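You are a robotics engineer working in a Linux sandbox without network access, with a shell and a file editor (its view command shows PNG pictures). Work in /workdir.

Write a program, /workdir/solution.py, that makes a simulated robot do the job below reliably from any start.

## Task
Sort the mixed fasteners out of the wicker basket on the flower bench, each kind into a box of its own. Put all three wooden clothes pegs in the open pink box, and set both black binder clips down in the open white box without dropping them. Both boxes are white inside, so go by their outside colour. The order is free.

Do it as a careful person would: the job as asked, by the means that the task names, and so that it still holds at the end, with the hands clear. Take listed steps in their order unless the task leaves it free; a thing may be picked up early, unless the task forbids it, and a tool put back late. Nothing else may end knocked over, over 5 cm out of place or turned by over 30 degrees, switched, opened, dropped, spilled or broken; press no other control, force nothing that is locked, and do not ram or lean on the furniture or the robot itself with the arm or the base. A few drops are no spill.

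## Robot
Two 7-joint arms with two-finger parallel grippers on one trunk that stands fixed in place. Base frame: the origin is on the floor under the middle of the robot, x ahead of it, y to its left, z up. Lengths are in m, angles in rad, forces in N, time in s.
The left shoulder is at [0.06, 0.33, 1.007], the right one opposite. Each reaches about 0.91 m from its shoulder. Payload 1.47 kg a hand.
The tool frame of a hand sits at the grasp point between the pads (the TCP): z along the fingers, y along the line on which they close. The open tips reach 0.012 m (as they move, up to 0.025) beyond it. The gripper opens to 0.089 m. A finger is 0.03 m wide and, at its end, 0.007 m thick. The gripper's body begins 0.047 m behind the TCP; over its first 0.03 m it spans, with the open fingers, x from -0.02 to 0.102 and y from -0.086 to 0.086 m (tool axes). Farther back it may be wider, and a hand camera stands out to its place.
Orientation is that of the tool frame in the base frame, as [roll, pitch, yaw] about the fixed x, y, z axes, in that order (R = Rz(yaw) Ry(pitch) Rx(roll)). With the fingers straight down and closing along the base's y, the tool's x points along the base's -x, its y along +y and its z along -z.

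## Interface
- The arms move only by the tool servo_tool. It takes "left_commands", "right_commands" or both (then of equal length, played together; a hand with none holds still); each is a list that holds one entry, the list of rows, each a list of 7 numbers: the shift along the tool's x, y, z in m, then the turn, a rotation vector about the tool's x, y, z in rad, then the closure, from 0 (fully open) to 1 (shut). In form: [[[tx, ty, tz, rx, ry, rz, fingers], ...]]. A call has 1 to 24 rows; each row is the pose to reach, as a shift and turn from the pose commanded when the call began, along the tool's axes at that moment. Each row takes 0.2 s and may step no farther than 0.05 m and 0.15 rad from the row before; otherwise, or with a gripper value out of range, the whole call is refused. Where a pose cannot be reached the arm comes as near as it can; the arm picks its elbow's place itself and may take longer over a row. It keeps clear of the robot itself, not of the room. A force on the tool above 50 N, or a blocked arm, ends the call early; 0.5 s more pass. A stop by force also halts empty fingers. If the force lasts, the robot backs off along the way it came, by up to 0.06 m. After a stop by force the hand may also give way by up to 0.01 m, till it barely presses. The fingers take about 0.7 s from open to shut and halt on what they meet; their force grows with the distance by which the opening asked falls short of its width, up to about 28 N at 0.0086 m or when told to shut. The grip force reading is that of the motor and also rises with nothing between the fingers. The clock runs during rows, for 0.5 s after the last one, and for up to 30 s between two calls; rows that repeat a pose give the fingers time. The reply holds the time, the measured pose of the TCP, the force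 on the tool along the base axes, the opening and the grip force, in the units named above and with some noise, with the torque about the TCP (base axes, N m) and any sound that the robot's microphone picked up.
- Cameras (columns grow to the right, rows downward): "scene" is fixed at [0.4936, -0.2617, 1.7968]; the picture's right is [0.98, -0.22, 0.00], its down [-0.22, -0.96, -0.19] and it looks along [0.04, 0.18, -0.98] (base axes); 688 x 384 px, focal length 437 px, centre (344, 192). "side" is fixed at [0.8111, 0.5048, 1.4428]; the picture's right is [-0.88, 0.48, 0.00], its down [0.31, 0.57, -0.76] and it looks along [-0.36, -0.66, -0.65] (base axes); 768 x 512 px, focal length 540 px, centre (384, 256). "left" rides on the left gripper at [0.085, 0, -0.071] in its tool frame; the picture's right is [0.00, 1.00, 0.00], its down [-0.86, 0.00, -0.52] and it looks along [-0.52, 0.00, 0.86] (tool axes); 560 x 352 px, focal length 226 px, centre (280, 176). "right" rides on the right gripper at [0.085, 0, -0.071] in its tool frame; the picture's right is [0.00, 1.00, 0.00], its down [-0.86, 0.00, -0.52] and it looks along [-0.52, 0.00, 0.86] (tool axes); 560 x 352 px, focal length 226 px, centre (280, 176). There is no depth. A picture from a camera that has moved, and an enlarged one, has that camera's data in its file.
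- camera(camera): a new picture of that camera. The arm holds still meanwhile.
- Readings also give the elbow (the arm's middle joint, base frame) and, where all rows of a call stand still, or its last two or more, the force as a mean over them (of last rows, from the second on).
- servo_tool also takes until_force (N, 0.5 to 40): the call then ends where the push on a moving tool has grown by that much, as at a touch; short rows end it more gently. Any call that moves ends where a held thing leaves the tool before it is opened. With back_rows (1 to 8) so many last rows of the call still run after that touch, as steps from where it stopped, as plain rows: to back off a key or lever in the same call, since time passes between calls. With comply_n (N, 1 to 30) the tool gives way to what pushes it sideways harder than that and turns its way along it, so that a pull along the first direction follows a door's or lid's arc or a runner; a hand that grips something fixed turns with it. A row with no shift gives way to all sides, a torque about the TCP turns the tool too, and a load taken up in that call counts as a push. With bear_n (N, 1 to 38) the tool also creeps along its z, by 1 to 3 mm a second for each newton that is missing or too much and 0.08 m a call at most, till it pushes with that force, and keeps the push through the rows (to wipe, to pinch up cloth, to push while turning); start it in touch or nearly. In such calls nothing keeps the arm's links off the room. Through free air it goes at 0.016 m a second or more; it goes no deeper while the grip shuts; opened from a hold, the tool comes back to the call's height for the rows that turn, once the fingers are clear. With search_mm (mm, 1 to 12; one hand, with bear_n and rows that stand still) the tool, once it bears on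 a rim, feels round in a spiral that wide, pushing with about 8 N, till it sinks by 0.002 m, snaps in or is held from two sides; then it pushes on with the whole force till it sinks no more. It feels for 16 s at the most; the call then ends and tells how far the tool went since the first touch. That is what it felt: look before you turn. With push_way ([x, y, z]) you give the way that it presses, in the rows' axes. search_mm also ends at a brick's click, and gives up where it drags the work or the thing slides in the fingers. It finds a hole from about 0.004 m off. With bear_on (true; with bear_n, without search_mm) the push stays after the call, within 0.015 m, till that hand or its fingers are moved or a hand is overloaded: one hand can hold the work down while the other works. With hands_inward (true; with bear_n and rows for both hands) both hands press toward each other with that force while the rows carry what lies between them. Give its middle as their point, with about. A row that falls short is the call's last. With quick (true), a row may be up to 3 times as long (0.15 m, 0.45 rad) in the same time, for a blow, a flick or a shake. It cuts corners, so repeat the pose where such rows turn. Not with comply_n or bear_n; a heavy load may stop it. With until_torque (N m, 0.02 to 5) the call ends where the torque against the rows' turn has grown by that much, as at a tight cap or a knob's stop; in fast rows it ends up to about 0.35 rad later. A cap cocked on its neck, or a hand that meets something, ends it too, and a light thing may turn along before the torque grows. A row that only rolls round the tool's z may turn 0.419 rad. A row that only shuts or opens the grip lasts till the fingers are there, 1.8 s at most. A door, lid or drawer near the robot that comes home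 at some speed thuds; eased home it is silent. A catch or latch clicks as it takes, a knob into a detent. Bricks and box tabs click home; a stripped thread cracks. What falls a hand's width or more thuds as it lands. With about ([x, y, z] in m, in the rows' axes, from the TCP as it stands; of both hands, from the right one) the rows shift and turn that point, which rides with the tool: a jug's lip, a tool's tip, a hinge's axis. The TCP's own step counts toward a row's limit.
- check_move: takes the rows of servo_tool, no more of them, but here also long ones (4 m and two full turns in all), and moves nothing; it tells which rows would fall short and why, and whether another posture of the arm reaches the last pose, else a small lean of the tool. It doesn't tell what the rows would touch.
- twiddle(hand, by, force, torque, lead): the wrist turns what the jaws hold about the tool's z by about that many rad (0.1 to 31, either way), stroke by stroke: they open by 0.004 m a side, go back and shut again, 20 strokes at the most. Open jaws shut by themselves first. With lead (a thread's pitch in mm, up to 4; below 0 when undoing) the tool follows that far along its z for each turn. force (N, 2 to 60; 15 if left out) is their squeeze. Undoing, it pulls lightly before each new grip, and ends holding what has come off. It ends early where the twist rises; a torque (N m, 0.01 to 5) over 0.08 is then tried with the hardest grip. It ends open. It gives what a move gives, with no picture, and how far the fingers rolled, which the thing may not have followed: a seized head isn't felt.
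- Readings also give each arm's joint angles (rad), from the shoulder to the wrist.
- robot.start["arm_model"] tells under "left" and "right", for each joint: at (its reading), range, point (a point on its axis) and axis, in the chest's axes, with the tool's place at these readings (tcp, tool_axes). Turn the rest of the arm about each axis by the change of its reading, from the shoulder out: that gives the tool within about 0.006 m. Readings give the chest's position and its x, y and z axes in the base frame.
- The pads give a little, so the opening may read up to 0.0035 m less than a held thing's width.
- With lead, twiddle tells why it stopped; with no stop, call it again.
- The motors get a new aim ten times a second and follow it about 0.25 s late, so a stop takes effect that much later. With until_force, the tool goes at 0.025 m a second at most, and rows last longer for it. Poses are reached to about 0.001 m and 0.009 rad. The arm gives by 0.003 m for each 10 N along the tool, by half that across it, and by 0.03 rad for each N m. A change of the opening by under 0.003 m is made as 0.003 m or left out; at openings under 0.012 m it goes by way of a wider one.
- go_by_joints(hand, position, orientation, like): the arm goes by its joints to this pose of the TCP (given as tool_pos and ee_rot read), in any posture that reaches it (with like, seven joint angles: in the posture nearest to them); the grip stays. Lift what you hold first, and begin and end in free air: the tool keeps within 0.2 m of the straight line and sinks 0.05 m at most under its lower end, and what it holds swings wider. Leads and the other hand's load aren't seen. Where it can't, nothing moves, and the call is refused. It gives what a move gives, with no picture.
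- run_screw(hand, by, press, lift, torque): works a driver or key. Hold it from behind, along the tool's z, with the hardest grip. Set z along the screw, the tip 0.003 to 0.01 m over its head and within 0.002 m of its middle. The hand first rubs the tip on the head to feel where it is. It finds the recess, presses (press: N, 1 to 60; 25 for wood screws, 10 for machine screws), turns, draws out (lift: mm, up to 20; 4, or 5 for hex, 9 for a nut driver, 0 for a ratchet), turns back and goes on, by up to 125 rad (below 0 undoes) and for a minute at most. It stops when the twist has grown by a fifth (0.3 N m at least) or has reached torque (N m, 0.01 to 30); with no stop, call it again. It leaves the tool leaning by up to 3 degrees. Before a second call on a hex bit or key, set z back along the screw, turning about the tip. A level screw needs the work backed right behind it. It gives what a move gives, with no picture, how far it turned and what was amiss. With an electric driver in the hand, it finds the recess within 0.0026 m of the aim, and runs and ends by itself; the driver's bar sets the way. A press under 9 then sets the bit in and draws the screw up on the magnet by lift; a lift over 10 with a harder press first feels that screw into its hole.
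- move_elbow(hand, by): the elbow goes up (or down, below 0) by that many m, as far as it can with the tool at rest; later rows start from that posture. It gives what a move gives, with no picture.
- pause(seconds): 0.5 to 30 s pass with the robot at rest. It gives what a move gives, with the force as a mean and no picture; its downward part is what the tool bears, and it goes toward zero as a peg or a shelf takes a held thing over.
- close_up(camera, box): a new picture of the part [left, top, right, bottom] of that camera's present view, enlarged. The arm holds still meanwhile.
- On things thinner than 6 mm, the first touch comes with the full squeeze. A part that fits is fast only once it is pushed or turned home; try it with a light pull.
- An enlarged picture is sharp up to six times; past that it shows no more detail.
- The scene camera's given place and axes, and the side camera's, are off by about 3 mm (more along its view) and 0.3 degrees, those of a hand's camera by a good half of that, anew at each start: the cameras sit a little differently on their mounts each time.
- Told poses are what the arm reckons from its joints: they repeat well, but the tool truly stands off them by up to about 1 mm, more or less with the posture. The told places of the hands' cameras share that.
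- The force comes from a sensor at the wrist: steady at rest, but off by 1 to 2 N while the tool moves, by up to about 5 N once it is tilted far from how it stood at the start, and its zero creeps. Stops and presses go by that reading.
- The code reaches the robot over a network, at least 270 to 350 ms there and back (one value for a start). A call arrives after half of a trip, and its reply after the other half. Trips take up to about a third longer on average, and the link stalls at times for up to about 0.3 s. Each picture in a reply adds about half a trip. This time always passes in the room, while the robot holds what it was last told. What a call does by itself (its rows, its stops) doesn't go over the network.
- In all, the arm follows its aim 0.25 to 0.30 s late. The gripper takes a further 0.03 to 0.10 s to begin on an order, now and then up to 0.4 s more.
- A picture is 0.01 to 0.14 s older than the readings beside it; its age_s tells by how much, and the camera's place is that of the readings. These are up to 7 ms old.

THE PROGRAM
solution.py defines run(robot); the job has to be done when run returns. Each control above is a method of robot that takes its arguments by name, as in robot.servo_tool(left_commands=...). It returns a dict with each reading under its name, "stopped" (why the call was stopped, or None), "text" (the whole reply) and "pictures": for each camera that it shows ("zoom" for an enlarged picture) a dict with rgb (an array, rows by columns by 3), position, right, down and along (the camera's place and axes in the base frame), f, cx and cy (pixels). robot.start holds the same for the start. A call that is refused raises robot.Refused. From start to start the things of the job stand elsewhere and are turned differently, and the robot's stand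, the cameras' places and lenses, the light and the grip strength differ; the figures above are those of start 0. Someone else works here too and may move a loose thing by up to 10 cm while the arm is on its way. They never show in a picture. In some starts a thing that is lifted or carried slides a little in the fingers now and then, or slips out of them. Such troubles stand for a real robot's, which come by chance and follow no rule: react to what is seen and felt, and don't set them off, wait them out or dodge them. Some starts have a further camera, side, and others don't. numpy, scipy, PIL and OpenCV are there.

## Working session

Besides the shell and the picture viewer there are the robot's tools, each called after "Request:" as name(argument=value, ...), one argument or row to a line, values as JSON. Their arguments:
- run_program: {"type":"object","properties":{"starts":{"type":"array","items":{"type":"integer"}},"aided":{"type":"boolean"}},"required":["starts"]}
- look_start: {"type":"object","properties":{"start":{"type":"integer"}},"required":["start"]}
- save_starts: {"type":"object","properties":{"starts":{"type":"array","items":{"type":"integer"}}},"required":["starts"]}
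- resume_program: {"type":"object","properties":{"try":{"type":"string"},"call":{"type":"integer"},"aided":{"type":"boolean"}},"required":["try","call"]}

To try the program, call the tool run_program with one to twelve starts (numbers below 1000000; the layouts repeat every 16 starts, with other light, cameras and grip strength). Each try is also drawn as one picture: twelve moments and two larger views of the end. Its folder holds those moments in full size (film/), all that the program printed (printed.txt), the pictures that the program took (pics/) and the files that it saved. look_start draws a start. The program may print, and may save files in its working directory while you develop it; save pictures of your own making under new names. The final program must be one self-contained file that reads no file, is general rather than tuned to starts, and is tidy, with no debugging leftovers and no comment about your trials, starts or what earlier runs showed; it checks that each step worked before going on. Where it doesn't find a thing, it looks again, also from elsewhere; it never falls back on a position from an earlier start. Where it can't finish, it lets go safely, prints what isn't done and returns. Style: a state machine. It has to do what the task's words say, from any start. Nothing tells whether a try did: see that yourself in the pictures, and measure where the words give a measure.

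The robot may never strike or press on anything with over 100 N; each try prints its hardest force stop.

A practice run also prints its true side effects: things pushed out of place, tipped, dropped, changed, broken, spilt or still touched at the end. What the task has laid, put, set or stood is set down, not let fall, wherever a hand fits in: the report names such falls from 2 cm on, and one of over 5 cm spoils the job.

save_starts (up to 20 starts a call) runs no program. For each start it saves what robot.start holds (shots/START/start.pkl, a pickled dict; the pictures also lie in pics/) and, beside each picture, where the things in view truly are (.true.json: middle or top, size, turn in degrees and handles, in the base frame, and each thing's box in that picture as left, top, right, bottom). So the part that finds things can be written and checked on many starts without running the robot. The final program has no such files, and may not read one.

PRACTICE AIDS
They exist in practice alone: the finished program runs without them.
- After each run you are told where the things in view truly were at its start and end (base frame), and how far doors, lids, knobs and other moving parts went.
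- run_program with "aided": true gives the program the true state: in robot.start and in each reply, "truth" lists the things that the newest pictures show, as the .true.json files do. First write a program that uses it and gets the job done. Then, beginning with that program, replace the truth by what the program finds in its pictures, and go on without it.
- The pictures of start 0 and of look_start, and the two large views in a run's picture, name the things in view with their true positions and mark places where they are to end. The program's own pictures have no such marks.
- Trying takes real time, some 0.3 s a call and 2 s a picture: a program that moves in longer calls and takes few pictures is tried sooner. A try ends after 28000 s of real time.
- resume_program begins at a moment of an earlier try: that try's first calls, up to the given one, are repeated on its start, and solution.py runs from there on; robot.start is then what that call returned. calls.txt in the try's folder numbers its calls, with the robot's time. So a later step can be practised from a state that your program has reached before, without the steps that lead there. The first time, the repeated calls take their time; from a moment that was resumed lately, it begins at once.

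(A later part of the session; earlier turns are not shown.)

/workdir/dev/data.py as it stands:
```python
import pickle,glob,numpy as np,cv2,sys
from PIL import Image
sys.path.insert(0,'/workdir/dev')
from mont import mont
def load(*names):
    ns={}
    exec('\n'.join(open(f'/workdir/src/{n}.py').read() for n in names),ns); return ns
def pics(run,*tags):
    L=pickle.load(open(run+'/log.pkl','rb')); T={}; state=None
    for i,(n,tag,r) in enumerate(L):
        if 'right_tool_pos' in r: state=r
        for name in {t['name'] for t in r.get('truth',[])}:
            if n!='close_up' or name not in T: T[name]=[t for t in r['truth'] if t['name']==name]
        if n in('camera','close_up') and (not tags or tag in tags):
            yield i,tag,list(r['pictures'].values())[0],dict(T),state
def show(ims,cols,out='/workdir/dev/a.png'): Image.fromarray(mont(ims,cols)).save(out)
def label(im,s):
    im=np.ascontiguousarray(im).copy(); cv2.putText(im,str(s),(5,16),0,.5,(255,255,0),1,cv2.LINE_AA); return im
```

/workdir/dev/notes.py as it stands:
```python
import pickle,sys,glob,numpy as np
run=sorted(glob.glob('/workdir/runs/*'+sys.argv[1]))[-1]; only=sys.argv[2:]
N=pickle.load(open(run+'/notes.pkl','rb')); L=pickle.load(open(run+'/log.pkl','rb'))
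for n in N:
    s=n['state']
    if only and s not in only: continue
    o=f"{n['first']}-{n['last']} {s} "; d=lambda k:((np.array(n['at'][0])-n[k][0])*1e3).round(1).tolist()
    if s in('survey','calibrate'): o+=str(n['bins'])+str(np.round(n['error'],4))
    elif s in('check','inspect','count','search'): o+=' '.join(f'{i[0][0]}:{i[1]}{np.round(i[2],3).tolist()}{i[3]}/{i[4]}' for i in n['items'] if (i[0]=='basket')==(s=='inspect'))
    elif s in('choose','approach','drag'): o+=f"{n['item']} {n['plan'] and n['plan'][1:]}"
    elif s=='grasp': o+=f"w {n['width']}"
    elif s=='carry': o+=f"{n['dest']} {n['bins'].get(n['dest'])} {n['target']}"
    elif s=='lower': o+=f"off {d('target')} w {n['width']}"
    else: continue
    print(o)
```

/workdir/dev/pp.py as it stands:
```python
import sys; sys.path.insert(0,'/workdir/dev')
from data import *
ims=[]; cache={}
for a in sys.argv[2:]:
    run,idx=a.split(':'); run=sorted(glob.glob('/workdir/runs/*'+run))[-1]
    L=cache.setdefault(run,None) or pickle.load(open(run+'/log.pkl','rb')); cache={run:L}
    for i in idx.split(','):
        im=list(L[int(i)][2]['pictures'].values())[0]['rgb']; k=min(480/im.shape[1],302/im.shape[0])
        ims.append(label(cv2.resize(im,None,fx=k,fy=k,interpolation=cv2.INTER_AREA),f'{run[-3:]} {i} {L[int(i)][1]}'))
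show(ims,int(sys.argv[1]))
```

Request:
run_program(
  starts=[48,49,51,52,53,54,55,56],
)

```text
start 48: the program ran to its end; ended at 509 s after 200 calls; force stops 0; side effects: none; picture: runs/014_start48/film.png
truly, at the start (base frame, m): clothes peg middle [0.575, 0.08, 0.751], turned -90.0 degrees; gift box middle [0.65, -0.183, 0.788], turned -70.0 degrees; clothes peg middle [0.635, 0.01, 0.751], turned -90.0 degrees; clothes peg middle [0.6, 0.16, 0.751], turned -90.0 degrees; binder clip middle [0.63, 0.095, 0.751], turned -90.0 degrees; gift box middle [0.634, -0.377, 0.788], turned -20.0 degrees; binder clip middle [0.58, 0.01, 0.751], turned -90.0 degrees; wicker basket middle [0.58, 0.1, 0.805], turned -90.0 degrees; clothes peg jaw middle [0.575, 0.075, 0.76], turned to -0.0 degrees (shut 0.0, open 17.0)
truly, at the end (base frame, m): clothes peg middle [0.628, -0.164, 0.747], turned -116.0 degrees; gift box middle [0.65, -0.183, 0.788], turned -70.0 degrees; clothes peg middle [0.645, -0.165, 0.747], turned -110.0 degrees; clothes peg middle [0.674, -0.176, 0.747], turned -114.0 degrees; binder clip middle [0.604, -0.371, 0.747], turned -63.0 degrees; gift box middle [0.634, -0.377, 0.788], turned -20.0 degrees; binder clip middle [0.671, -0.359, 0.747], turned -155.0 degrees; binder clip jaw middle [0.606, -0.375, 0.757], turned to -0.0 degrees (shut 0.0, open 28.0); binder clip jaw middle [0.667, -0.361, 0.757], turned to -0.0 degrees (shut 0.0, open 28.0); clothes peg jaw middle [0.626, -0.168, 0.756], turned to -0.0 degrees (shut 0.0, open 17.0); clothes peg jaw middle [0.672, -0.18, 0.756], turned to -0.0 degrees (shut 0.0, open 17.0); clothes peg jaw middle [0.644, -0.169, 0.756], turned to -0.0 degrees (shut 0.0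, open 17.0); gold wrapping sheet middle [0.837, -0.373, 0.747], its own corners [[0.749, -0.301, 0.75], [0.765, -0.462, 0.74], [0.924, -0.448, 0.74], [0.91, -0.284, 0.74]], 100% lying open
truly, parts that move: clothes peg jaw turns from 0 (shut) to 17 (open) degrees: -0 at the start, -0 to -0 on the way, -0 at the end; tool drawer slides from 0 (shut) to 300 (open) mm: 0 at the start, 0 to 0 on the way, 0 at the end; binder clip jaw turns from 0 (shut) to 28 (open) degrees: -0 at the start, -0 to -0 on the way, -0 at the end; clothes peg jaw turns from 0 (shut) to 17 (open) degrees: -0 at the start, -0 to -0 on the way, -0 at the end; clothes peg jaw turns from 0 (shut) to 17 (open) degrees: -0 at the start, -0 to -0 on the way, -0 at the end; binder clip jaw turns from 0 (shut) to 28 (open) degrees: -0 at the start, -0 to -0 on the way, -0 at the end; binder clip jaw turns from 0 (shut) to 28 (open) degrees: -0 at the start, -0 to -0 on the way, -0 at the end; clothes peg jaw turns from 0 (shut) to 17 (open) degrees: -0 at the start, -0 to -0 on the way, -0 at the end
Done: three pegs are in the pink box and two clips in the white one.
su grP+ grP+ grC+ grC+ co se grP+ co

start 49: the program ran to its end; ended at 477 s after 185 calls; force stops 0; side effects: none; picture: runs/014_start49/film.png
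truly, at the start (base frame, m): clothes peg middle [0.525, 0.08, 0.751], turned -90.0 degrees; gift box middle [0.5, -0.386, 0.788], turned -70.0 degrees; clothes peg middle [0.585, 0.01, 0.751], turned -90.0 degrees; clothes peg middle [0.55, 0.16, 0.751], turned -90.0 degrees; binder clip middle [0.58, 0.095, 0.751], turned -90.0 degrees; gift box middle [0.436, -0.183, 0.788], turned -79.0 degrees; binder clip middle [0.53, 0.01, 0.751], turned -90.0 degrees; wicker basket middle [0.53, 0.1, 0.805], turned -90.0 degrees; clothes peg jaw middle [0.525, 0.076, 0.76], turned to -0.0 degrees (shut 0.0, open 17.0); binder clip jaw middle [0.53, 0.006, 0.761], turned to -0.0 degrees (shut 0.0, open 28.0); clothes peg jaw middle [0.55, 0.156, 0.76], turned to -0.0 degrees (shut 0.0, open 17.0); binder clip jaw middle [0.58, 0.091, 0.761], turned to -0.0 degrees (shut 0.0, open 28.0); clothes peg jaw middle [0.585, 0.006, 0.76], turned to -0.0 degrees (shut 0.0, open 17.0)
truly, at the end (base frame, m): clothes peg middle [0.529, -0.391, 0.747], turned -114.0 degrees; gift box middle [0.5, -0.386, 0.788], turned -70.0 degrees; clothes peg middle [0.505, -0.368, 0.747], turned -115.0 degrees; clothes peg middle [0.477, -0.367, 0.747], turned -117.0 degrees; binder clip middle [0.53, 0.067, 0.751], turned -90.0 degrees; gift box middle [0.436, -0.183, 0.788], turned -79.0 degrees; binder clip middle [0.459, -0.148, 0.747], turned -124.0 degrees; wicker basket middle [0.53, 0.1, 0.805], turned -90.0 degrees; binder clip jaw middle [0.53, 0.063, 0.761], turned to -0.0 degrees (shut 0.0, open 28.0); binder clip jaw middle [0.456, -0.152, 0.757], turned to -0.0 degrees (shut 0.0, open 28.0)
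truly, parts that move: clothes peg jaw turns from 0 (shut) to 17 (open) degrees: -0 at the start, -0 to -0 on the way, -0 at the end; binder clip jaw turns from 0 (shut) to 28 (open) degrees: -0 at the start, -0 to -0 on the way, -0 at the end; clothes peg jaw turns from 0 (shut) to 17 (open) degrees: -0 at the start, -0 to -0 on the way, -0 at the end; binder clip jaw turns from 0 (shut) to 28 (open) degrees: -0 at the start, -0 to -0 on the way, -0 at the end; clothes peg jaw turns from 0 (shut) to 17 (open) degrees: -0 at the start, -0 to -0 on the way, -0 at the end; tool drawer slides from 0 (shut) to 300 (open) mm: 0 at the start, 0 to 0 on the way, 0 at the end; ribbon drawer slides from 0 (shut) to 300 (open) mm: 0 at the start, 0 to 0 on the way, 0 at the end; clothes peg jaw turns from 0 (shut) to 17 (open) degrees: -0 at the start, -0 to -0 on the way, -0 at the end
Not done: 1 binder clip(s) not seen in the white box.
su grP+ grP grP+ grC+ grP+ grC+ grC

start 51: the program ran to its end; ended at 346 s after 136 calls; force stops 0; side effects: none; picture: runs/014_start51/film.png
truly, at the start (base frame, m): clothes peg middle [0.575, 0.03, 0.751], turned -90.0 degrees; gift box middle [0.57, -0.436, 0.788], turned -20.0 degrees; clothes peg middle [0.635, -0.04, 0.751], turned -90.0 degrees; clothes peg middle [0.6, 0.11, 0.751], turned -90.0 degrees; binder clip middle [0.63, 0.045, 0.751], turned -90.0 degrees; gift box middle [0.52, -0.25, 0.788], turned -90.0 degrees; binder clip middle [0.58, -0.04, 0.751], turned -90.0 degrees; wicker basket middle [0.58, 0.05, 0.805], turned -90.0 degrees; clothes peg jaw middle [0.575, 0.025, 0.76], turned to -0.0 degrees (shut 0.0, open 17.0); clothes peg jaw middle [0.6, 0.105, 0.76], turned to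 -0.0 degrees (shut 0.0, open 17.0); binder clip jaw middle [0.58, -0.045, 0.761], turned to -0.0 degrees (shut 0.0, open 28.0)
truly, at the end (base frame, m): clothes peg middle [0.566, -0.404, 0.747], turned -156.0 degrees; gift box middle [0.569, -0.433, 0.788], turned -20.0 degrees; clothes peg middle [0.586, -0.421, 0.747], turned -150.0 degrees; clothes peg middle [0.591, -0.456, 0.747], turned -152.0 degrees; binder clip middle [0.509, -0.267, 0.747], turned 48.0 degrees; gift box middle [0.52, -0.25, 0.788], turned -90.0 degrees; binder clip middle [0.551, -0.22, 0.747], turned -135.0 degrees; binder clip jaw middle [0.512, -0.263, 0.757], turned to -0.0 degrees (shut 0.0, open 28.0); binder clip jaw middle [0.548, -0.223, 0.757], turned to -0.0 degrees (shut 0.0, open 28.0); clothes peg jaw middle [0.563, -0.406, 0.756], turned to -0.0 degrees (shut 0.0, open 17.0); clothes peg jaw middle [0.582, -0.423, 0.756], turned to -0.0 degrees (shut 0.0, open 17.0); clothes peg jaw middle [0.587, -0.458, 0.756], turned to -0.0 degrees (shut 0.0, open 17.0); wicker basket middle [0.58, 0.05, 0.805], turned -90.0 degrees
truly, parts that move: clothes peg jaw turns from 0 (shut) to 17 (open) degrees: -0 at the start, -0 to -0 on the way, -0 at the end; clothes peg jaw turns from 0 (shut) to 17 (open) degrees: -0 at the start, -0 to -0 on the way, -0 at the end; binder clip jaw turns from 0 (shut) to 28 (open) degrees: -0 at the start, -0 to -0 on the way, -0 at the end; binder clip jaw turns from 0 (shut) to 28 (open) degrees: -0 at the start, -0 to -0 on the way, -0 at the end; clothes peg jaw turns from 0 (shut) to 17 (open) degrees: -0 at the start, -0 to -0 on the way, -0 at the end; binder clip jaw turns from 0 (shut) to 28 (open) degrees: -0 at the start, -0 to -0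 on the way, -0 at the end; tool drawer slides from 0 (shut) to 300 (open) mm: 0 at the start, 0 to 0 on the way, 0 at the end; ribbon drawer slides from 0 (shut) to 300 (open) mm: 0 at the start, 0 to 0 on the way, 0 at the end
Done: three pegs are in the pink box and two clips in the white one.
su grP+ grP+ grC+ grP+ grC+ co

start 52: the program ran to its end; ended at 359 s after 138 calls; force stops 0; side effects: none; picture: runs/014_start52/film.png
truly, at the start (base frame, m): clothes peg middle [0.525, 0.08, 0.751], turned -90.0 degrees; gift box middle [0.63, -0.2, 0.788], turned -90.0 degrees; clothes peg middle [0.585, 0.01, 0.751], turned -90.0 degrees; clothes peg middle [0.55, 0.16, 0.751], turned -90.0 degrees; binder clip middle [0.58, 0.095, 0.751], turned -90.0 degrees; gift box middle [0.456, -0.31, 0.788], turned 129.0 degrees; binder clip middle [0.53, 0.01, 0.751], turned -90.0 degrees; wicker basket middle [0.53, 0.1, 0.805], turned -90.0 degrees; clothes peg jaw middle [0.525, 0.075, 0.76], turned to -0.0 degrees (shut 0.0, open 17.0); binder clip jaw middle [0.53, 0.005, 0.761], turned to -0.0 degrees (shut 0.0, open 28.0); clothes peg jaw middle [0.55, 0.155, 0.76], turned to -0.0 degrees (shut 0.0, open 17.0); binder clip jaw middle [0.58, 0.09, 0.761], turned to -0.0 degrees (shut 0.0, open 28.0); clothes peg jaw middle [0.585, 0.005, 0.76], turned to -0.0 degrees (shut 0.0, open 17.0)
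truly, at the end (base frame, m): clothes peg middle [0.616, -0.174, 0.747], turned -136.0 degrees; gift box middle [0.63, -0.2, 0.788], turned -90.0 degrees; clothes peg middle [0.644, -0.187, 0.747], turned -136.0 degrees; clothes peg middle [0.658, -0.215, 0.747], turned -134.0 degrees; binder clip middle [0.455, -0.331, 0.747], turned 87.0 degrees; gift box middle [0.456, -0.31, 0.788], turned 129.0 degrees; binder clip middle [0.46, -0.267, 0.747], turned -95.0 degrees; binder clip jaw middle [0.456, -0.327, 0.757], turned to -0.0 degrees (shut 0.0, open 28.0); binder clip jaw middle [0.46, -0.272, 0.757], turned to -0.0 degrees (shut 0.0, open 28.0); clothes peg jaw middle [0.613, -0.177, 0.756], turned to -0.0 degrees (shut 0.0, open 17.0); clothes peg jaw middle [0.641, -0.19, 0.756], turned to -0.0 degrees (shut 0.0, open 17.0); clothes peg jaw middle [0.655, -0.218, 0.756], turned to -0.0 degrees (shut 0.0, open 17.0)
truly, parts that move: clothes peg jaw turns from 0 (shut) to 17 (open) degrees: -0 at the start, -0 to -0 on the way, -0 at the end; binder clip jaw turns from 0 (shut) to 28 (open) degrees: -0 at the start, -0 to -0 on the way, -0 at the end; clothes peg jaw turns from 0 (shut) to 17 (open) degrees: -0 at the start, -0 to -0 on the way, -0 at the end; binder clip jaw turns from 0 (shut) to 28 (open) degrees: -0 at the start, -0 to -0 on the way, -0 at the end; clothes peg jaw turns from 0 (shut) to 17 (open) degrees: -0 at the start, -0 to -0 on the way, -0 at the end; binder clip jaw turns from 0 (shut) to 28 (open) degrees: -0 at the start, -0 to -0 on the way, -0 at the end; clothes peg jaw turns from 0 (shut) to 17 (open) degrees: -0 at the start, -0 to -0 on the way, -0 at the end; tool drawer slides from 0 (shut) to 300 (open) mm: 0 at the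 start, 0 to 0 on the way, 0 at the end
Done: three pegs are in the pink box and two clips in the white one.
su grP+ grP+ grC+ grP+ grC+ co

start 53: the program ran to its end; ended at 352 s after 138 calls; force stops 0; side effects: none; picture: runs/014_start53/film.png
truly, at the start (base frame, m): clothes peg middle [0.525, 0.13, 0.751], turned -90.0 degrees; gift box middle [0.618, -0.17, 0.788], turned -83.0 degrees; clothes peg middle [0.585, 0.06, 0.751], turned -90.0 degrees; clothes peg middle [0.55, 0.21, 0.751], turned -90.0 degrees; binder clip middle [0.58, 0.145, 0.751], turned -90.0 degrees; gift box middle [0.437, -0.194, 0.788], turned 106.0 degrees; binder clip middle [0.53, 0.06, 0.751], turned -90.0 degrees; wicker basket middle [0.53, 0.15, 0.805], turned -90.0 degrees; clothes peg jaw middle [0.525, 0.125, 0.76], turned to -0.0 degrees (shut 0.0, open 17.0); clothes peg jaw middle [0.55, 0.205, 0.76], turned to -0.0 degrees (shut 0.0, open 17.0); binder clip jaw middle [0.58, 0.14, 0.761], turned to -0.0 degrees (shut 0.0, open 28.0); binder clip jaw middle [0.53, 0.055, 0.761], turned to -0.0 degrees (shut 0.0, open 28.0); clothes peg jaw middle [0.585, 0.055, 0.76], turned to -0.0 degrees (shut 0.0, open 17.0)
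truly, at the end (base frame, m): clothes peg middle [0.647, -0.18, 0.747], turned -127.0 degrees; gift box middle [0.618, -0.17, 0.788], turned -83.0 degrees; clothes peg middle [0.628, -0.154, 0.747], turned -129.0 degrees; clothes peg middle [0.6, -0.145, 0.747], turned -130.0 degrees; binder clip middle [0.429, -0.21, 0.747], turned 63.0 degrees; gift box middle [0.437, -0.194, 0.788], turned 106.0 degrees; binder clip middle [0.458, -0.156, 0.747], turned -119.0 degrees; binder clip jaw middle [0.431, -0.206, 0.757], turned to -0.0 degrees (shut 0.0, open 28.0); binder clip jaw middle [0.455, -0.16, 0.757], turned to -0.0 degrees (shut 0.0, open 28.0); clothes peg jaw middle [0.597, -0.148, 0.756], turned to -0.0 degrees (shut 0.0, open 17.0); clothes peg jaw middle [0.626, -0.158, 0.756], turned to -0.0 degrees (shut 0.0, open 17.0); clothes peg jaw middle [0.644, -0.183, 0.756], turned to -0.0 degrees (shut 0.0, open 17.0)
truly, parts that move: clothes peg jaw turns from 0 (shut) to 17 (open) degrees: -0 at the start, -0 to -0 on the way, -0 at the end; clothes peg jaw turns from 0 (shut) to 17 (open) degrees: -0 at the start, -0 to -0 on the way, -0 at the end; binder clip jaw turns from 0 (shut) to 28 (open) degrees: -0 at the start, -0 to -0 on the way, -0 at the end; binder clip jaw turns from 0 (shut) to 28 (open) degrees: -0 at the start, -0 to -0 on the way, -0 at the end; clothes peg jaw turns from 0 (shut) to 17 (open) degrees: -0 at the start, -0 to -0 on the way, -0 at the end; tool drawer slides from 0 (shut) to 300 (open) mm: 0 at the start, 0 to 0 on the way, 0 at the end; binder clip jaw turns from 0 (shut) to 28 (open) degrees: -0 at the start, -0 to -0 on the way, -0 at the end; ribbon drawer slides from 0 (shut) to 300 (open) mm: 0 at the start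, 0 to 0 on the way, 0 at the end
Done: three pegs are in the pink box and two clips in the white one.
su grP+ grP+ grC+ grP+ grC+ co

start 54: the program ran to its end; ended at 360 s after 139 calls; force stops 0; side effects: none; picture: runs/014_start54/film.png
truly, at the start (base frame, m): clothes peg middle [0.475, 0.08, 0.751], turned -90.0 degrees; gift box middle [0.489, -0.384, 0.788], turned -25.0 degrees; clothes peg middle [0.535, 0.01, 0.751], turned -90.0 degrees; clothes peg middle [0.5, 0.16, 0.751], turned -90.0 degrees; binder clip middle [0.53, 0.095, 0.751], turned -90.0 degrees; gift box middle [0.433, -0.163, 0.788], turned 5.0 degrees; binder clip middle [0.48, 0.01, 0.751], turned -90.0 degrees; wicker basket middle [0.48, 0.1, 0.805], turned -90.0 degrees; clothes peg jaw middle [0.475, 0.076, 0.76], turned to -0.0 degrees (shut 0.0, open 17.0); clothes peg jaw middle [0.5, 0.156, 0.76], turned to -0.0 degrees (shut 0.0, open 17.0); binder clip jaw middle [0.48, 0.006, 0.761], turned to -0.0 degrees (shut 0.0, open 28.0); binder clip jaw middle [0.53, 0.091, 0.761], turned to -0.0 degrees (shut 0.0, open 28.0); clothes peg jaw middle [0.535, 0.006, 0.76], turned to -0.0 degrees (shut 0.0, open 17.0)
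truly, at the end (base frame, m): clothes peg middle [0.488, -0.355, 0.747], turned -162.0 degrees; gift box middle [0.489, -0.384, 0.788], turned -25.0 degrees; clothes peg middle [0.505, -0.377, 0.747], turned -160.0 degrees; clothes peg middle [0.507, -0.408, 0.747], turned -160.0 degrees; binder clip middle [0.449, -0.176, 0.747], turned 141.0 degrees; gift box middle [0.433, -0.163, 0.788], turned 4.0 degrees; binder clip middle [0.4, -0.135, 0.747], turned -41.0 degrees; binder clip jaw middle [0.404, -0.138, 0.757], turned to -0.0 degrees (shut 0.0, open 28.0); binder clip jaw middle [0.446, -0.173, 0.757], turned to -0.0 degrees (shut 0.0, open 28.0); clothes peg jaw middle [0.484, -0.356, 0.756], turned to -0.0 degrees (shut 0.0, open 17.0); clothes peg jaw middle [0.501, -0.379, 0.756], turned to -0.0 degrees (shut 0.0, open 17.0); wicker basket middle [0.48, 0.1, 0.805], turned -90.0 degrees; clothes peg jaw middle [0.503, -0.41, 0.756], turned to -0.0 degrees (shut 0.0, open 17.0)
truly, parts that move: clothes peg jaw turns from 0 (shut) to 17 (open) degrees: -0 at the start, -0 to -0 on the way, -0 at the end; clothes peg jaw turns from 0 (shut) to 17 (open) degrees: -0 at the start, -0 to -0 on the way, -0 at the end; binder clip jaw turns from 0 (shut) to 28 (open) degrees: -0 at the start, -0 to -0 on the way, -0 at the end; binder clip jaw turns from 0 (shut) to 28 (open) degrees: -0 at the start, -0 to -0 on the way, -0 at the end; clothes peg jaw turns from 0 (shut) to 17 (open) degrees: -0 at the start, -0 to -0 on the way, -0 at the end; binder clip jaw turns from 0 (shut) to 28 (open) degrees: -0 at the start, -0 to -0 on the way, -0 at the end; tool drawer slides from 0 (shut) to 300 (open) mm: 0 at the start, 0 to 0 on the way, 0 at the end; ribbon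 drawer slides from 0 (shut) to 300 (open) mm: 0 at the start, 0 to 0 on the way, 0 at the end
Done: three pegs are in the pink box and two clips in the white one.
su grP+ grP+ grC+ grP+ grC+ co

start 55: the program ran to its end; ended at 361 s after 137 calls; force stops 0; side effects: none; picture: runs/014_start55/film.png
truly, at the start (base frame, m): clothes peg middle [0.525, 0.03, 0.751], turned -90.0 degrees; gift box middle [0.543, -0.458, 0.788], turned -69.0 degrees; clothes peg middle [0.585, -0.04, 0.751], turned -90.0 degrees; clothes peg middle [0.55, 0.11, 0.751], turned -90.0 degrees; binder clip middle [0.58, 0.045, 0.751], turned -90.0 degrees; gift box middle [0.476, -0.235, 0.788], turned -97.0 degrees; binder clip middle [0.53, -0.04, 0.751], turned -90.0 degrees; wicker basket middle [0.53, 0.05, 0.805], turned -90.0 degrees; clothes peg jaw middle [0.55, 0.105, 0.76], turned to -0.0 degrees (shut 0.0, open 17.0); clothes peg jaw middle [0.525, 0.025, 0.76], turned to -0.0 degrees (shut 0.0, open 17.0); binder clip jaw middle [0.58, 0.04, 0.761], turned to -0.0 degrees (shut 0.0, open 28.0); binder clip jaw middle [0.53, -0.045, 0.761], turned to -0.0 degrees (shut 0.0, open 28.0); clothes peg jaw middle [0.585, -0.045, 0.76], turned to -0.0 degrees (shut 0.0, open 17.0)
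truly, at the end (base frame, m): clothes peg middle [0.52, -0.437, 0.747], turned -116.0 degrees; gift box middle [0.543, -0.458, 0.788], turned -69.0 degrees; clothes peg middle [0.549, -0.44, 0.747], turned -115.0 degrees; clothes peg middle [0.572, -0.461, 0.747], turned -112.0 degrees; binder clip middle [0.471, -0.263, 0.747], turned 130.0 degrees; gift box middle [0.476, -0.235, 0.788], turned -97.0 degrees; binder clip middle [0.508, -0.209, 0.747], turned -142.0 degrees; binder clip jaw middle [0.468, -0.26, 0.757], turned to -0.0 degrees (shut 0.0, open 28.0); binder clip jaw middle [0.504, -0.211, 0.757], turned to -0.0 degrees (shut 0.0, open 28.0); clothes peg jaw middle [0.519, -0.441, 0.756], turned to -0.0 degrees (shut 0.0, open 17.0); clothes peg jaw middle [0.548, -0.444, 0.756], turned to -0.0 degrees (shut 0.0, open 17.0); wicker basket middle [0.53, 0.05, 0.805], turned -90.0 degrees; clothes peg jaw middle [0.57, -0.465, 0.756], turned to -0.0 degrees (shut 0.0, open 17.0)
truly, parts that move: clothes peg jaw turns from 0 (shut) to 17 (open) degrees: -0 at the start, -0 to -0 on the way, -0 at the end; clothes peg jaw turns from 0 (shut) to 17 (open) degrees: -0 at the start, -0 to -0 on the way, -0 at the end; binder clip jaw turns from 0 (shut) to 28 (open) degrees: -0 at the start, -0 to -0 on the way, -0 at the end; binder clip jaw turns from 0 (shut) to 28 (open) degrees: -0 at the start, -0 to -0 on the way, -0 at the end; clothes peg jaw turns from 0 (shut) to 17 (open) degrees: -0 at the start, -0 to -0 on the way, -0 at the end; binder clip jaw turns from 0 (shut) to 28 (open) degrees: -0 at the start, -0 to -0 on the way, -0 at the end; tool drawer slides from 0 (shut) to 300 (open) mm: 0 at the start, 0 to 0 on the way, 0 at the end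; ribbon drawer slides from 0 (shut) to 300 (open) mm: 0 at the start, 0 to 0 on the way, 0 at the end
Done: three pegs are in the pink box and two clips in the white one.
su grP+ grP+ grC+ grP+ grC+ co

start 56: the program ran to its end; ended at 362 s after 139 calls; force stops 0; side effects: none; picture: runs/014_start56/film.png
truly, at the start (base frame, m): clothes peg middle [0.475, 0.08, 0.751], turned -90.0 degrees; gift box middle [0.525, -0.389, 0.788], turned -81.0 degrees; clothes peg middle [0.535, 0.01, 0.751], turned -90.0 degrees; clothes peg middle [0.5, 0.16, 0.751], turned -90.0 degrees; binder clip middle [0.53, 0.095, 0.751], turned -90.0 degrees; gift box middle [0.499, -0.173, 0.788], turned 167.0 degrees; binder clip middle [0.48, 0.01, 0.751], turned -90.0 degrees; wicker basket middle [0.48, 0.1, 0.805], turned -90.0 degrees; clothes peg jaw middle [0.5, 0.155, 0.76], turned to -0.0 degrees (shut 0.0, open 17.0); clothes peg jaw middle [0.475, 0.075, 0.76], turned to -0.0 degrees (shut 0.0, open 17.0); binder clip jaw middle [0.53, 0.09, 0.761], turned to -0.0 degrees (shut 0.0, open 28.0); binder clip jaw middle [0.48, 0.005, 0.761], turned to -0.0 degrees (shut 0.0, open 28.0); clothes peg jaw middle [0.535, 0.005, 0.76], turned to -0.0 degrees (shut 0.0, open 17.0)
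truly, at the end (base frame, m): clothes peg middle [0.553, -0.398, 0.747], turned -125.0 degrees; gift box middle [0.526, -0.39, 0.788], turned -81.0 degrees; clothes peg middle [0.536, -0.374, 0.747], turned -127.0 degrees; clothes peg middle [0.509, -0.366, 0.747], turned -128.0 degrees; binder clip middle [0.492, -0.199, 0.747], turned 124.0 degrees; gift box middle [0.499, -0.173, 0.788], turned 167.0 degrees; binder clip middle [0.533, -0.151, 0.747], turned -148.0 degrees; binder clip jaw middle [0.489, -0.195, 0.757], turned to -0.0 degrees (shut 0.0, open 28.0); binder clip jaw middle [0.53, -0.153, 0.757], turned to -0.0 degrees (shut 0.0, open 28.0); clothes peg jaw middle [0.506, -0.369, 0.756], turned to -0.0 degrees (shut 0.0, open 17.0); clothes peg jaw middle [0.533, -0.377, 0.756], turned to -0.0 degrees (shut 0.0, open 17.0); wicker basket middle [0.48, 0.1, 0.805], turned -90.0 degrees; clothes peg jaw middle [0.551, -0.402, 0.756], turned to -0.0 degrees (shut 0.0, open 17.0); black paper offcut middle [0.757, -0.197, 0.744], its own corners [[0.683, -0.14, 0.756], [0.7, -0.255, 0.751], [0.825, -0.279, 0.741], [0.819, -0.115, 0.74]], 100% lying open
truly, parts that move: clothes peg jaw turns from 0 (shut) to 17 (open) degrees: -0 at the start, -0 to -0 on the way, -0 at the end; clothes peg jaw turns from 0 (shut) to 17 (open) degrees: -0 at the start, -0 to -0 on the way, -0 at the end; binder clip jaw turns from 0 (shut) to 28 (open) degrees: -0 at the start, -0 to -0 on the way, -0 at the end; binder clip jaw turns from 0 (shut) to 28 (open) degrees: -0 at the start, -0 to -0 on the way, -0 at the end; clothes peg jaw turns from 0 (shut) to 17 (open) degrees: -0 at the start, -0 to -0 on the way, -0 at the end; binder clip jaw turns from 0 (shut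) to 28 (open) degrees: -0 at the start, -0 to -0 on the way, -0 at the end; clothes peg jaw turns from 0 (shut) to 17 (open) degrees: -0 at the start, -0 to -0 on the way, -0 at the end; clothes peg jaw turns from 0 (shut) to 17 (open) degrees: -0 at the start, -0 to -0 on the way, -0 at the end
Done: three pegs are in the pink box and two clips in the white one.
su grP+ grP+ grC+ grP+ grC+ co
```

```bash
cd /workdir; python3 dev/notes.py 014_start49 | cut -c1-260
```

```text
2-6 survey {'basket': ([0.5291, 0.0999], 90.2), 'pink': ([0.5, -0.3875], 19.5), 'white': ([0.4351, -0.1833], 10.7)}[0. 0. 0.]
7-11 calibrate {'basket': ([0.5291, 0.0999], 90.2), 'pink': ([0.5, -0.3875], 19.5), 'white': ([0.4355, -0.183], 10.8)}[-0.0017 -0.0005  0.0039]
12-11 check 
12-14 inspect b:P[0.584, 0.01]90/0.95 b:P[0.524, 0.079]90/0.94 b:P[0.549, 0.159]90/0.84 b:C[0.529, -0.003]90/0.79 b:C[0.578, 0.08]87/0.78
15-14 choose ('basket', 'P', [0.5492, 0.1587], 90, 0.84) ([90.1, 15.0, 0.0], np.float64(0.022))
15-17 approach ('basket', 'P', [0.5492, 0.1607], 90, 0.91) ([90.1, 15.0, 0.0], np.float64(0.022))
18-22 grasp w 0.0095
23-27 carry pink ([0.499, -0.386], 19.6) ([0.483, -0.3698, 0.7768], [64.6, 10.0, 14.0])
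28-30 lower off [-0.5, -0.2, -3.0] w 0.0095
33-35 check p:P[0.476, -0.367]64/0.91
36-38 inspect b:P[0.585, 0.01]90/0.94 b:P[0.525, 0.078]90/0.91 b:C[0.578, 0.08]87/0.77 b:C[0.53, -0.003]90/0.74
39-38 choose ('basket', 'P', [0.5247, 0.0779], 90, 0.91) ([90.1, 15.0, 0.0], np.float64(0.022))
39-41 approach ('basket', 'P', [0.5237, 0.0799], 90, 0.95) ([90.1, 15.0, 0.0], np.float64(0.022))
42-46 grasp w 0.0
47-46 check p:P[0.476, -0.367]64/0.91
47-49 inspect b:P[0.535, 0.177]-96/0.96 b:P[0.584, 0.01]89/0.94 b:C[0.578, 0.08]86/0.79 b:C[0.53, -0.003]90/0.76
50-49 choose ('basket', 'P', [0.5352, 0.1769], -96, 0.96) ([84.2, 15.0, 0.0], np.float64(0.022))
50-52 approach ('basket', 'P', [0.5354, 0.1789], -96, 0.97) ([84.2, 15.0, 0.0], np.float64(0.022))
53-57 grasp w 0.0095
58-62 carry pink ([0.4989, -0.3857], 19.6) ([0.5215, -0.3879, 0.7768], [64.6, 10.0, -14.0])
63-65 lower off [0.2, -0.2, -2.5] w 0.0095
68-70 check p:P[0.476, -0.367]64/0.93 p:P[0.528, -0.391]66/0.92
71-73 inspect b:P[0.584, 0.01]89/0.92 b:C[0.578, 0.08]87/0.78 b:C[0.53, -0.002]90/0.73
74-73 choose ('basket', 'C', [0.5295, -0.0023], 90, 0.73) ([90.1, 0.0, 0.0], np.float64(0.044))
74-76 approach ('basket', 'C', [0.5295, -0.0033], 90, 0.75) ([90.1, 0.0, 0.0], np.float64(0.044))
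77-81 grasp w 0.0319
82-86 carry white ([0.4351, -0.183], 10.8) ([0.4466, -0.1661, 0.772], [55.8, 20.0, 0.0])
87-89 lower off [-0.2, -0.3, 0.3] w 0.0319
92-94 check p:P[0.476, -0.367]64/0.93 p:P[0.528, -0.391]66/0.92 w:C[0.448, -0.162]55/0.45
95-97 inspect b:P[0.585, 0.01]90/0.95 b:C[0.578, 0.08]87/0.8
98-97 choose ('basket', 'P', [0.5847, 0.0099], 90, 0.95) ([90.1, 5.0, -12.0], np.float64(0.022))
98-100 approach ('basket', 'P', [0.5847, 0.0099], 90, 0.93) ([90.1, 5.0, -12.0], np.float64(0.022))
101-105 grasp w 0.0095
106-110 carry pink ([0.4988, -0.3858], 19.6) ([0.5044, -0.3741, 0.7804], [64.6, 15.0, 0.0])
111-113 lower off [-0.1, 0.4, -0.7] w 0.0095
116-118 check w:C[0.448, -0.162]55/0.45 p:P[0.504, -0.369]65/0.93 p:P[0.476, -0.367]64/0.92 p:P[0.527, -0.391]66/0.92
119-121 inspect b:C[0.578, 0.08]88/0.76
122-121 choose ('basket', 'C', [0.5784, 0.0798], 88, 0.76) ([88.3, 0.0, -12.0], np.float64(0.044))
122-124 approach ('basket', 'C', [0.5795, 0.0818], 88, 0.63) ([88.3, 0.0, -12.0], np.float64(0.044))
125-129 grasp w 0.0327
130-144 carry basket ([0.5293, 0.0998], 90.1) ([0.2804, -0.2738, 0.7763], [-134.5, 5.0, 0.0])
145-152 carry basket ([0.5293, 0.0994], 90.1) ([0.5293, 0.0709, 0.7796], [90.1, 0.0, 0.0])
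153-154 lower off [0.5, 0.9, 2.7] w 0.0323
157-156 check w:C[0.3, -0.252]45/0.45 p:P[0.504, -0.369]65/0.93 p:P[0.476, -0.367]64/0.92 p:P[0.527, -0.391]66/0.92
157-159 inspect b:C[0.528, 0.07]90/0.82
160-159 choose ('basket', 'C', [0.5285, 0.0698], 90, 0.82) ([90.1, 15.0, 0.0], np.float64(0.044))
160-162 approach ('basket', 'C', [0.5283, 0.0714], 92, 0.74) ([92.1, 15.0, 0.0], np.float64(0.044))
163-167 grasp w 0.0319
168-174 carry basket ([0.5295, 0.0998], 90.1) ([0.2775, -0.2768, 0.7766], [-134.5, 10.0, 0.0])
175-181 carry basket ([0.5295, 0.0998], 90.1) ([0.5296, 0.0512, 0.7769], [90.1, 15.0, 0.0])
```

```bash
cd /workdir; python3 dev/notes.py 014_start48 inspect choose check count search grasp | cut -c1-260
```

```text
12-11 check 
12-14 inspect b:P[0.634, 0.01]90/0.96 b:P[0.575, 0.079]90/0.9 b:P[0.599, 0.158]89/0.86 b:C[0.629, 0.081]88/0.8 b:C[0.58, -0.002]90/0.77
15-14 choose ('basket', 'P', [0.5752, 0.0794], 90, 0.9) ([90.2, 15.0, 0.0], np.float64(0.022))
18-22 grasp w 0.0095
31-33 check p:P[0.629, -0.163]67/0.91
34-36 inspect b:P[0.634, 0.01]90/0.95 b:P[0.6, 0.159]89/0.85 b:C[0.58, -0.001]90/0.76 b:C[0.629, 0.082]88/0.74
37-36 choose ('basket', 'P', [0.5995, 0.1593], 89, 0.85) ([89.4, 15.0, -3.0], np.float64(0.022))
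40-44 grasp w 0.0095
53-55 check p:P[0.674, -0.175]66/0.93 p:P[0.629, -0.162]66/0.81
56-58 inspect b:P[0.635, 0.011]89/0.86 b:C[0.629, 0.081]87/0.77 b:C[0.581, -0.001]90/0.76
59-58 choose ('basket', 'C', [0.5806, -0.0013], 90, 0.76) ([90.1, 0.0, 0.0], np.float64(0.044))
62-66 grasp w 0.032
77-79 check p:P[0.674, -0.175]66/0.93 p:P[0.629, -0.162]66/0.81 w:C[0.656, -0.364]25/0.51
80-82 inspect b:C[0.629, 0.081]87/0.8
83-82 choose ('basket', 'C', [0.6291, 0.0813], 87, 0.8) ([87.4, 0.0, -12.0], np.float64(0.044))
86-90 grasp w 0.0333
101-103 check p:P[0.674, -0.175]66/0.93 p:P[0.629, -0.162]66/0.81 w:C[0.657, -0.364]25/0.87 w:C[0.612, -0.383]119/0.84
104-106 inspect 
107-106 choose ('basket', 'C', [0.6311, 0.0836], 90, 0.68) ([89.5, 0.0, -12.0], np.float64(0.041))
107-112 count p:P[0.674, -0.176]66/0.92 p:P[0.63, -0.159]65/0.62 w:C[0.612, -0.384]118/0.85 w:C[0.655, -0.364]23/0.69
113-169 search p:P[0.674, -0.176]66/0.92 p:P[0.63, -0.159]65/0.62 w:C[0.612, -0.384]118/0.85 w:C[0.655, -0.364]23/0.69
170-169 choose ('basket', 'P', [0.6351, 0.012], -93, 0.76) ([87.3, 5.0, -18.0], np.float64(0.019))
173-177 grasp w 0.0109
188-190 check w:C[0.612, -0.384]118/0.85 w:C[0.655, -0.364]23/0.69 p:P[0.674, -0.176]66/0.95 p:P[0.645, -0.164]70/0.88 p:P[0.629, -0.161]67/0.83
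191-193 inspect 
194-193 choose ('basket', 'P', [0.6354, 0.011], -91, 0.97) ([88.9, 5.0, -18.0], np.float64(0.019))
194-199 count p:P[0.674, -0.176]66/0.9 p:P[0.645, -0.165]70/0.9 p:P[0.629, -0.163]65/0.87 w:C[0.612, -0.383]118/0.87 w:C[0.654, -0.364]24/0.69
```

```bash
cd /workdir; python3 - <<'E'
import pickle
for run,rng in (('014_start49',(130,186)),):
    L=pickle.load(open(f'runs/{run}/log.pkl','rb'))
    for i in range(rng[0],min(rng[1],len(L))):
        n,t,r=L[i]; print(i,n,t,r.get('right_tool_pos'),r.get('right_width'),r.get('stopped'))
E
python3 dev/pp.py 3 014_start49:84,133,135,137 014_start48:57,58,81,82,106
```

```text
130 servo_tool carry [0.4631, -0.1257, 0.9439] 0.0327 None
131 servo_tool carry [0.4325, -0.186, 0.9453] 0.0327 None
132 camera carry None None None
133 servo_tool carry [0.4657, -0.1401, 1.0235] 0.0327 None
134 camera carry None None None
135 servo_tool carry [0.3231, -0.2107, 0.9454] 0.0327 None
136 camera carry None None None
137 servo_tool carry [0.3559, -0.1623, 1.0215] 0.0327 None
138 camera carry None None None
139 servo_tool carry [0.2796, -0.2739, 0.9445] 0.0327 None
140 camera carry None None None
141 servo_tool carry [0.3201, -0.2333, 1.0232] 0.0327 None
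142 camera carry None None None
143 servo_tool carry [0.3195, -0.2328, 1.1028] 0.0327 None
144 camera carry None None None
145 servo_tool carry [0.469, -0.0196, 0.9898] 0.0327 None
146 servo_tool carry [0.5297, 0.0709, 0.9444] 0.0327 None
147 camera carry None None None
148 servo_tool carry [0.5285, 0.0482, 1.0217] 0.0327 None
149 camera carry None None None
150 servo_tool carry [0.5295, 0.047, 1.1029] 0.0327 None
151 camera carry None None None
152 servo_tool carry [0.5293, 0.0705, 0.9449] 0.0323 None
153 servo_tool lower [0.5296, 0.0713, 0.7892] 0.0323 None
154 servo_tool lower [0.5298, 0.0718, 0.7823] 0.0323 stopped in row 11 (right hand): the force on the tool changed by as much as was asked; the commanded pose now lies on the row's line, as far along as the tool got
155 servo_tool release [0.5298, 0.0718, 0.7823] 0.0395 None
156 servo_tool release [0.5291, 0.071, 0.9445] 0.0395 None
157 servo_tool inspect [0.4779, 0.0983, 1.0431] 0.0889 None
158 camera inspect None None None
159 close_up inspect None None None
160 servo_tool approach [0.5279, 0.0669, 0.9449] 0.0437 None
161 camera approach None None None
162 close_up approach None None None
163 servo_tool grasp [0.5289, 0.0674, 0.9453] 0.0437 None
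164 servo_tool grasp [0.5284, 0.0674, 0.8066] 0.0437 None
165 servo_tool grasp [0.5284, 0.0685, 0.7766] 0.0437 None
166 servo_tool grasp [0.5284, 0.0676, 0.7768] 0.0319 None
167 servo_tool grasp [0.5279, 0.0672, 0.9448] 0.0319 None
168 servo_tool carry [0.3396, -0.1899, 0.9454] 0.0319 None
169 servo_tool carry [0.2775, -0.2765, 0.945] 0.0319 None
170 camera carry None None None
171 servo_tool carry [0.3207, -0.2335, 1.0232] 0.0319 None
172 camera carry None None None
173 servo_tool carry [0.3194, -0.2335, 1.1022] 0.0319 None
174 camera carry None None None
175 servo_tool carry [0.4777, -0.021, 0.9828] 0.0319 None
176 servo_tool carry [0.5289, 0.052, 0.945] 0.0319 None
177 camera carry None None None
178 servo_tool carry [0.5286, 0.0482, 1.0223] 0.0319 None
179 camera carry None None None
180 servo_tool carry [0.5301, 0.0461, 1.102] 0.0319 None
181 camera carry None None None
182 servo_tool finish [0.53, 0.048, 0.7773] 0.0319 stopped in row 9 (right hand): the force on the tool changed by as much as was asked; the commanded pose now lies on the row's line, as far along as the tool got
183 servo_tool finish [0.5305, 0.0472, 0.7774] 0.0395 None
184 servo_tool finish [0.5304, 0.0472, 0.9447] 0.0395 None
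185 servo_tool finish [0.5305, 0.0475, 1.0659] 0.0889 NoneTraceback (most recent call last):
  File "/workdir/dev/pp.py", line 8, in <module>
    im=list(L[int(i)][2]['pictures'].values())[0]['rgb']; k=min(480/im.shape[1],302/im.shape[0])
       ~~~~~~~~~~~~~~~~~~~~~~~~~~~~~~~~~~~~~~~^^^
IndexError: list index out of range
```

```bash
cd /workdir; python3 dev/pp.py 3 014_start49:84,132,134,136,147,149 014_start48:58,82,106
```

```text
Traceback (most recent call last):
  File "/workdir/dev/pp.py", line 8, in <module>
    im=list(L[int(i)][2]['pictures'].values())[0]['rgb']; k=min(480/im.shape[1],302/im.shape[0])
       ~~~~~~~~~~~~~~~~~~~~~~~~~~~~~~~~~~~~~~~^^^
IndexError: list index out of range
```

View /workdir/dev/a.png

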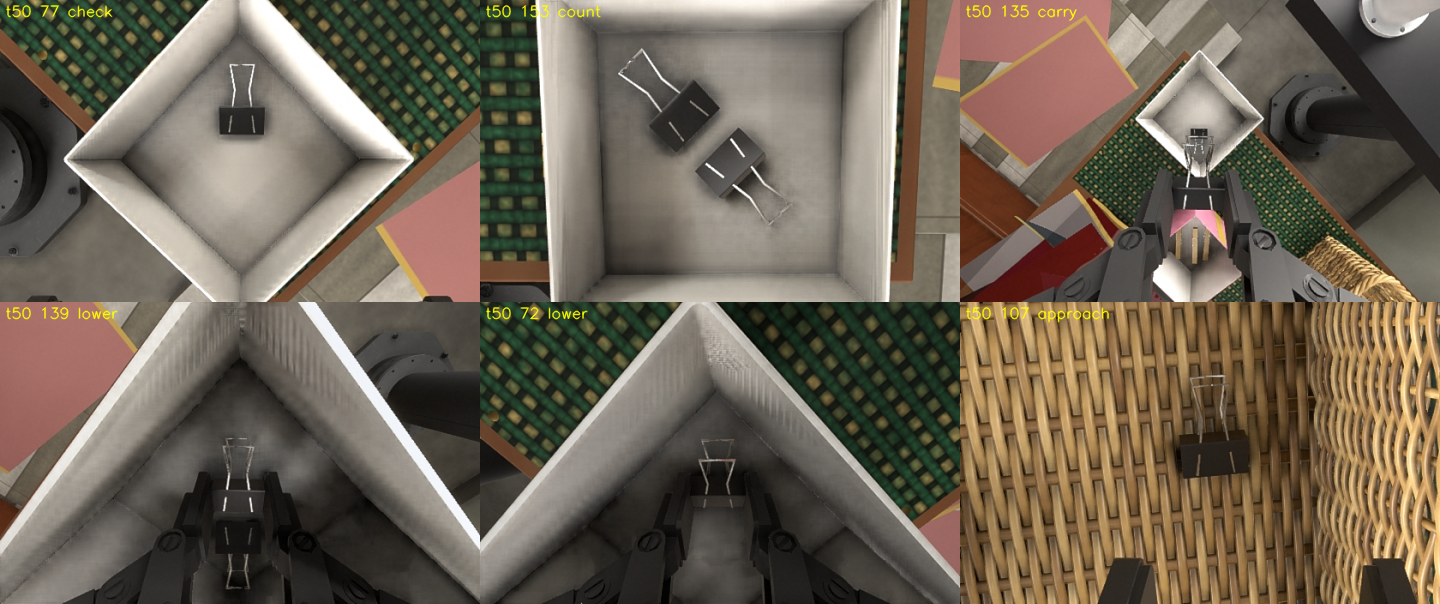

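```bash
cd /workdir; sed -i "s/        im=list(L\[int(i)\]\[2\]\['pictures'\].values())\[0\]\['rgb'\];/        while not L[int(i)][2].get('pictures') or L[int(i)][0] not in ('camera','close_up'): i=int(i)+1\n        im=list(L[int(i)][2]['pictures'].values())[0]['rgb'];/" dev/pp.py; python3 dev/pp.py 3 014_start49:83,132,134,136,147,149 014_start48:58,82,106
```

```text
(no output)
```

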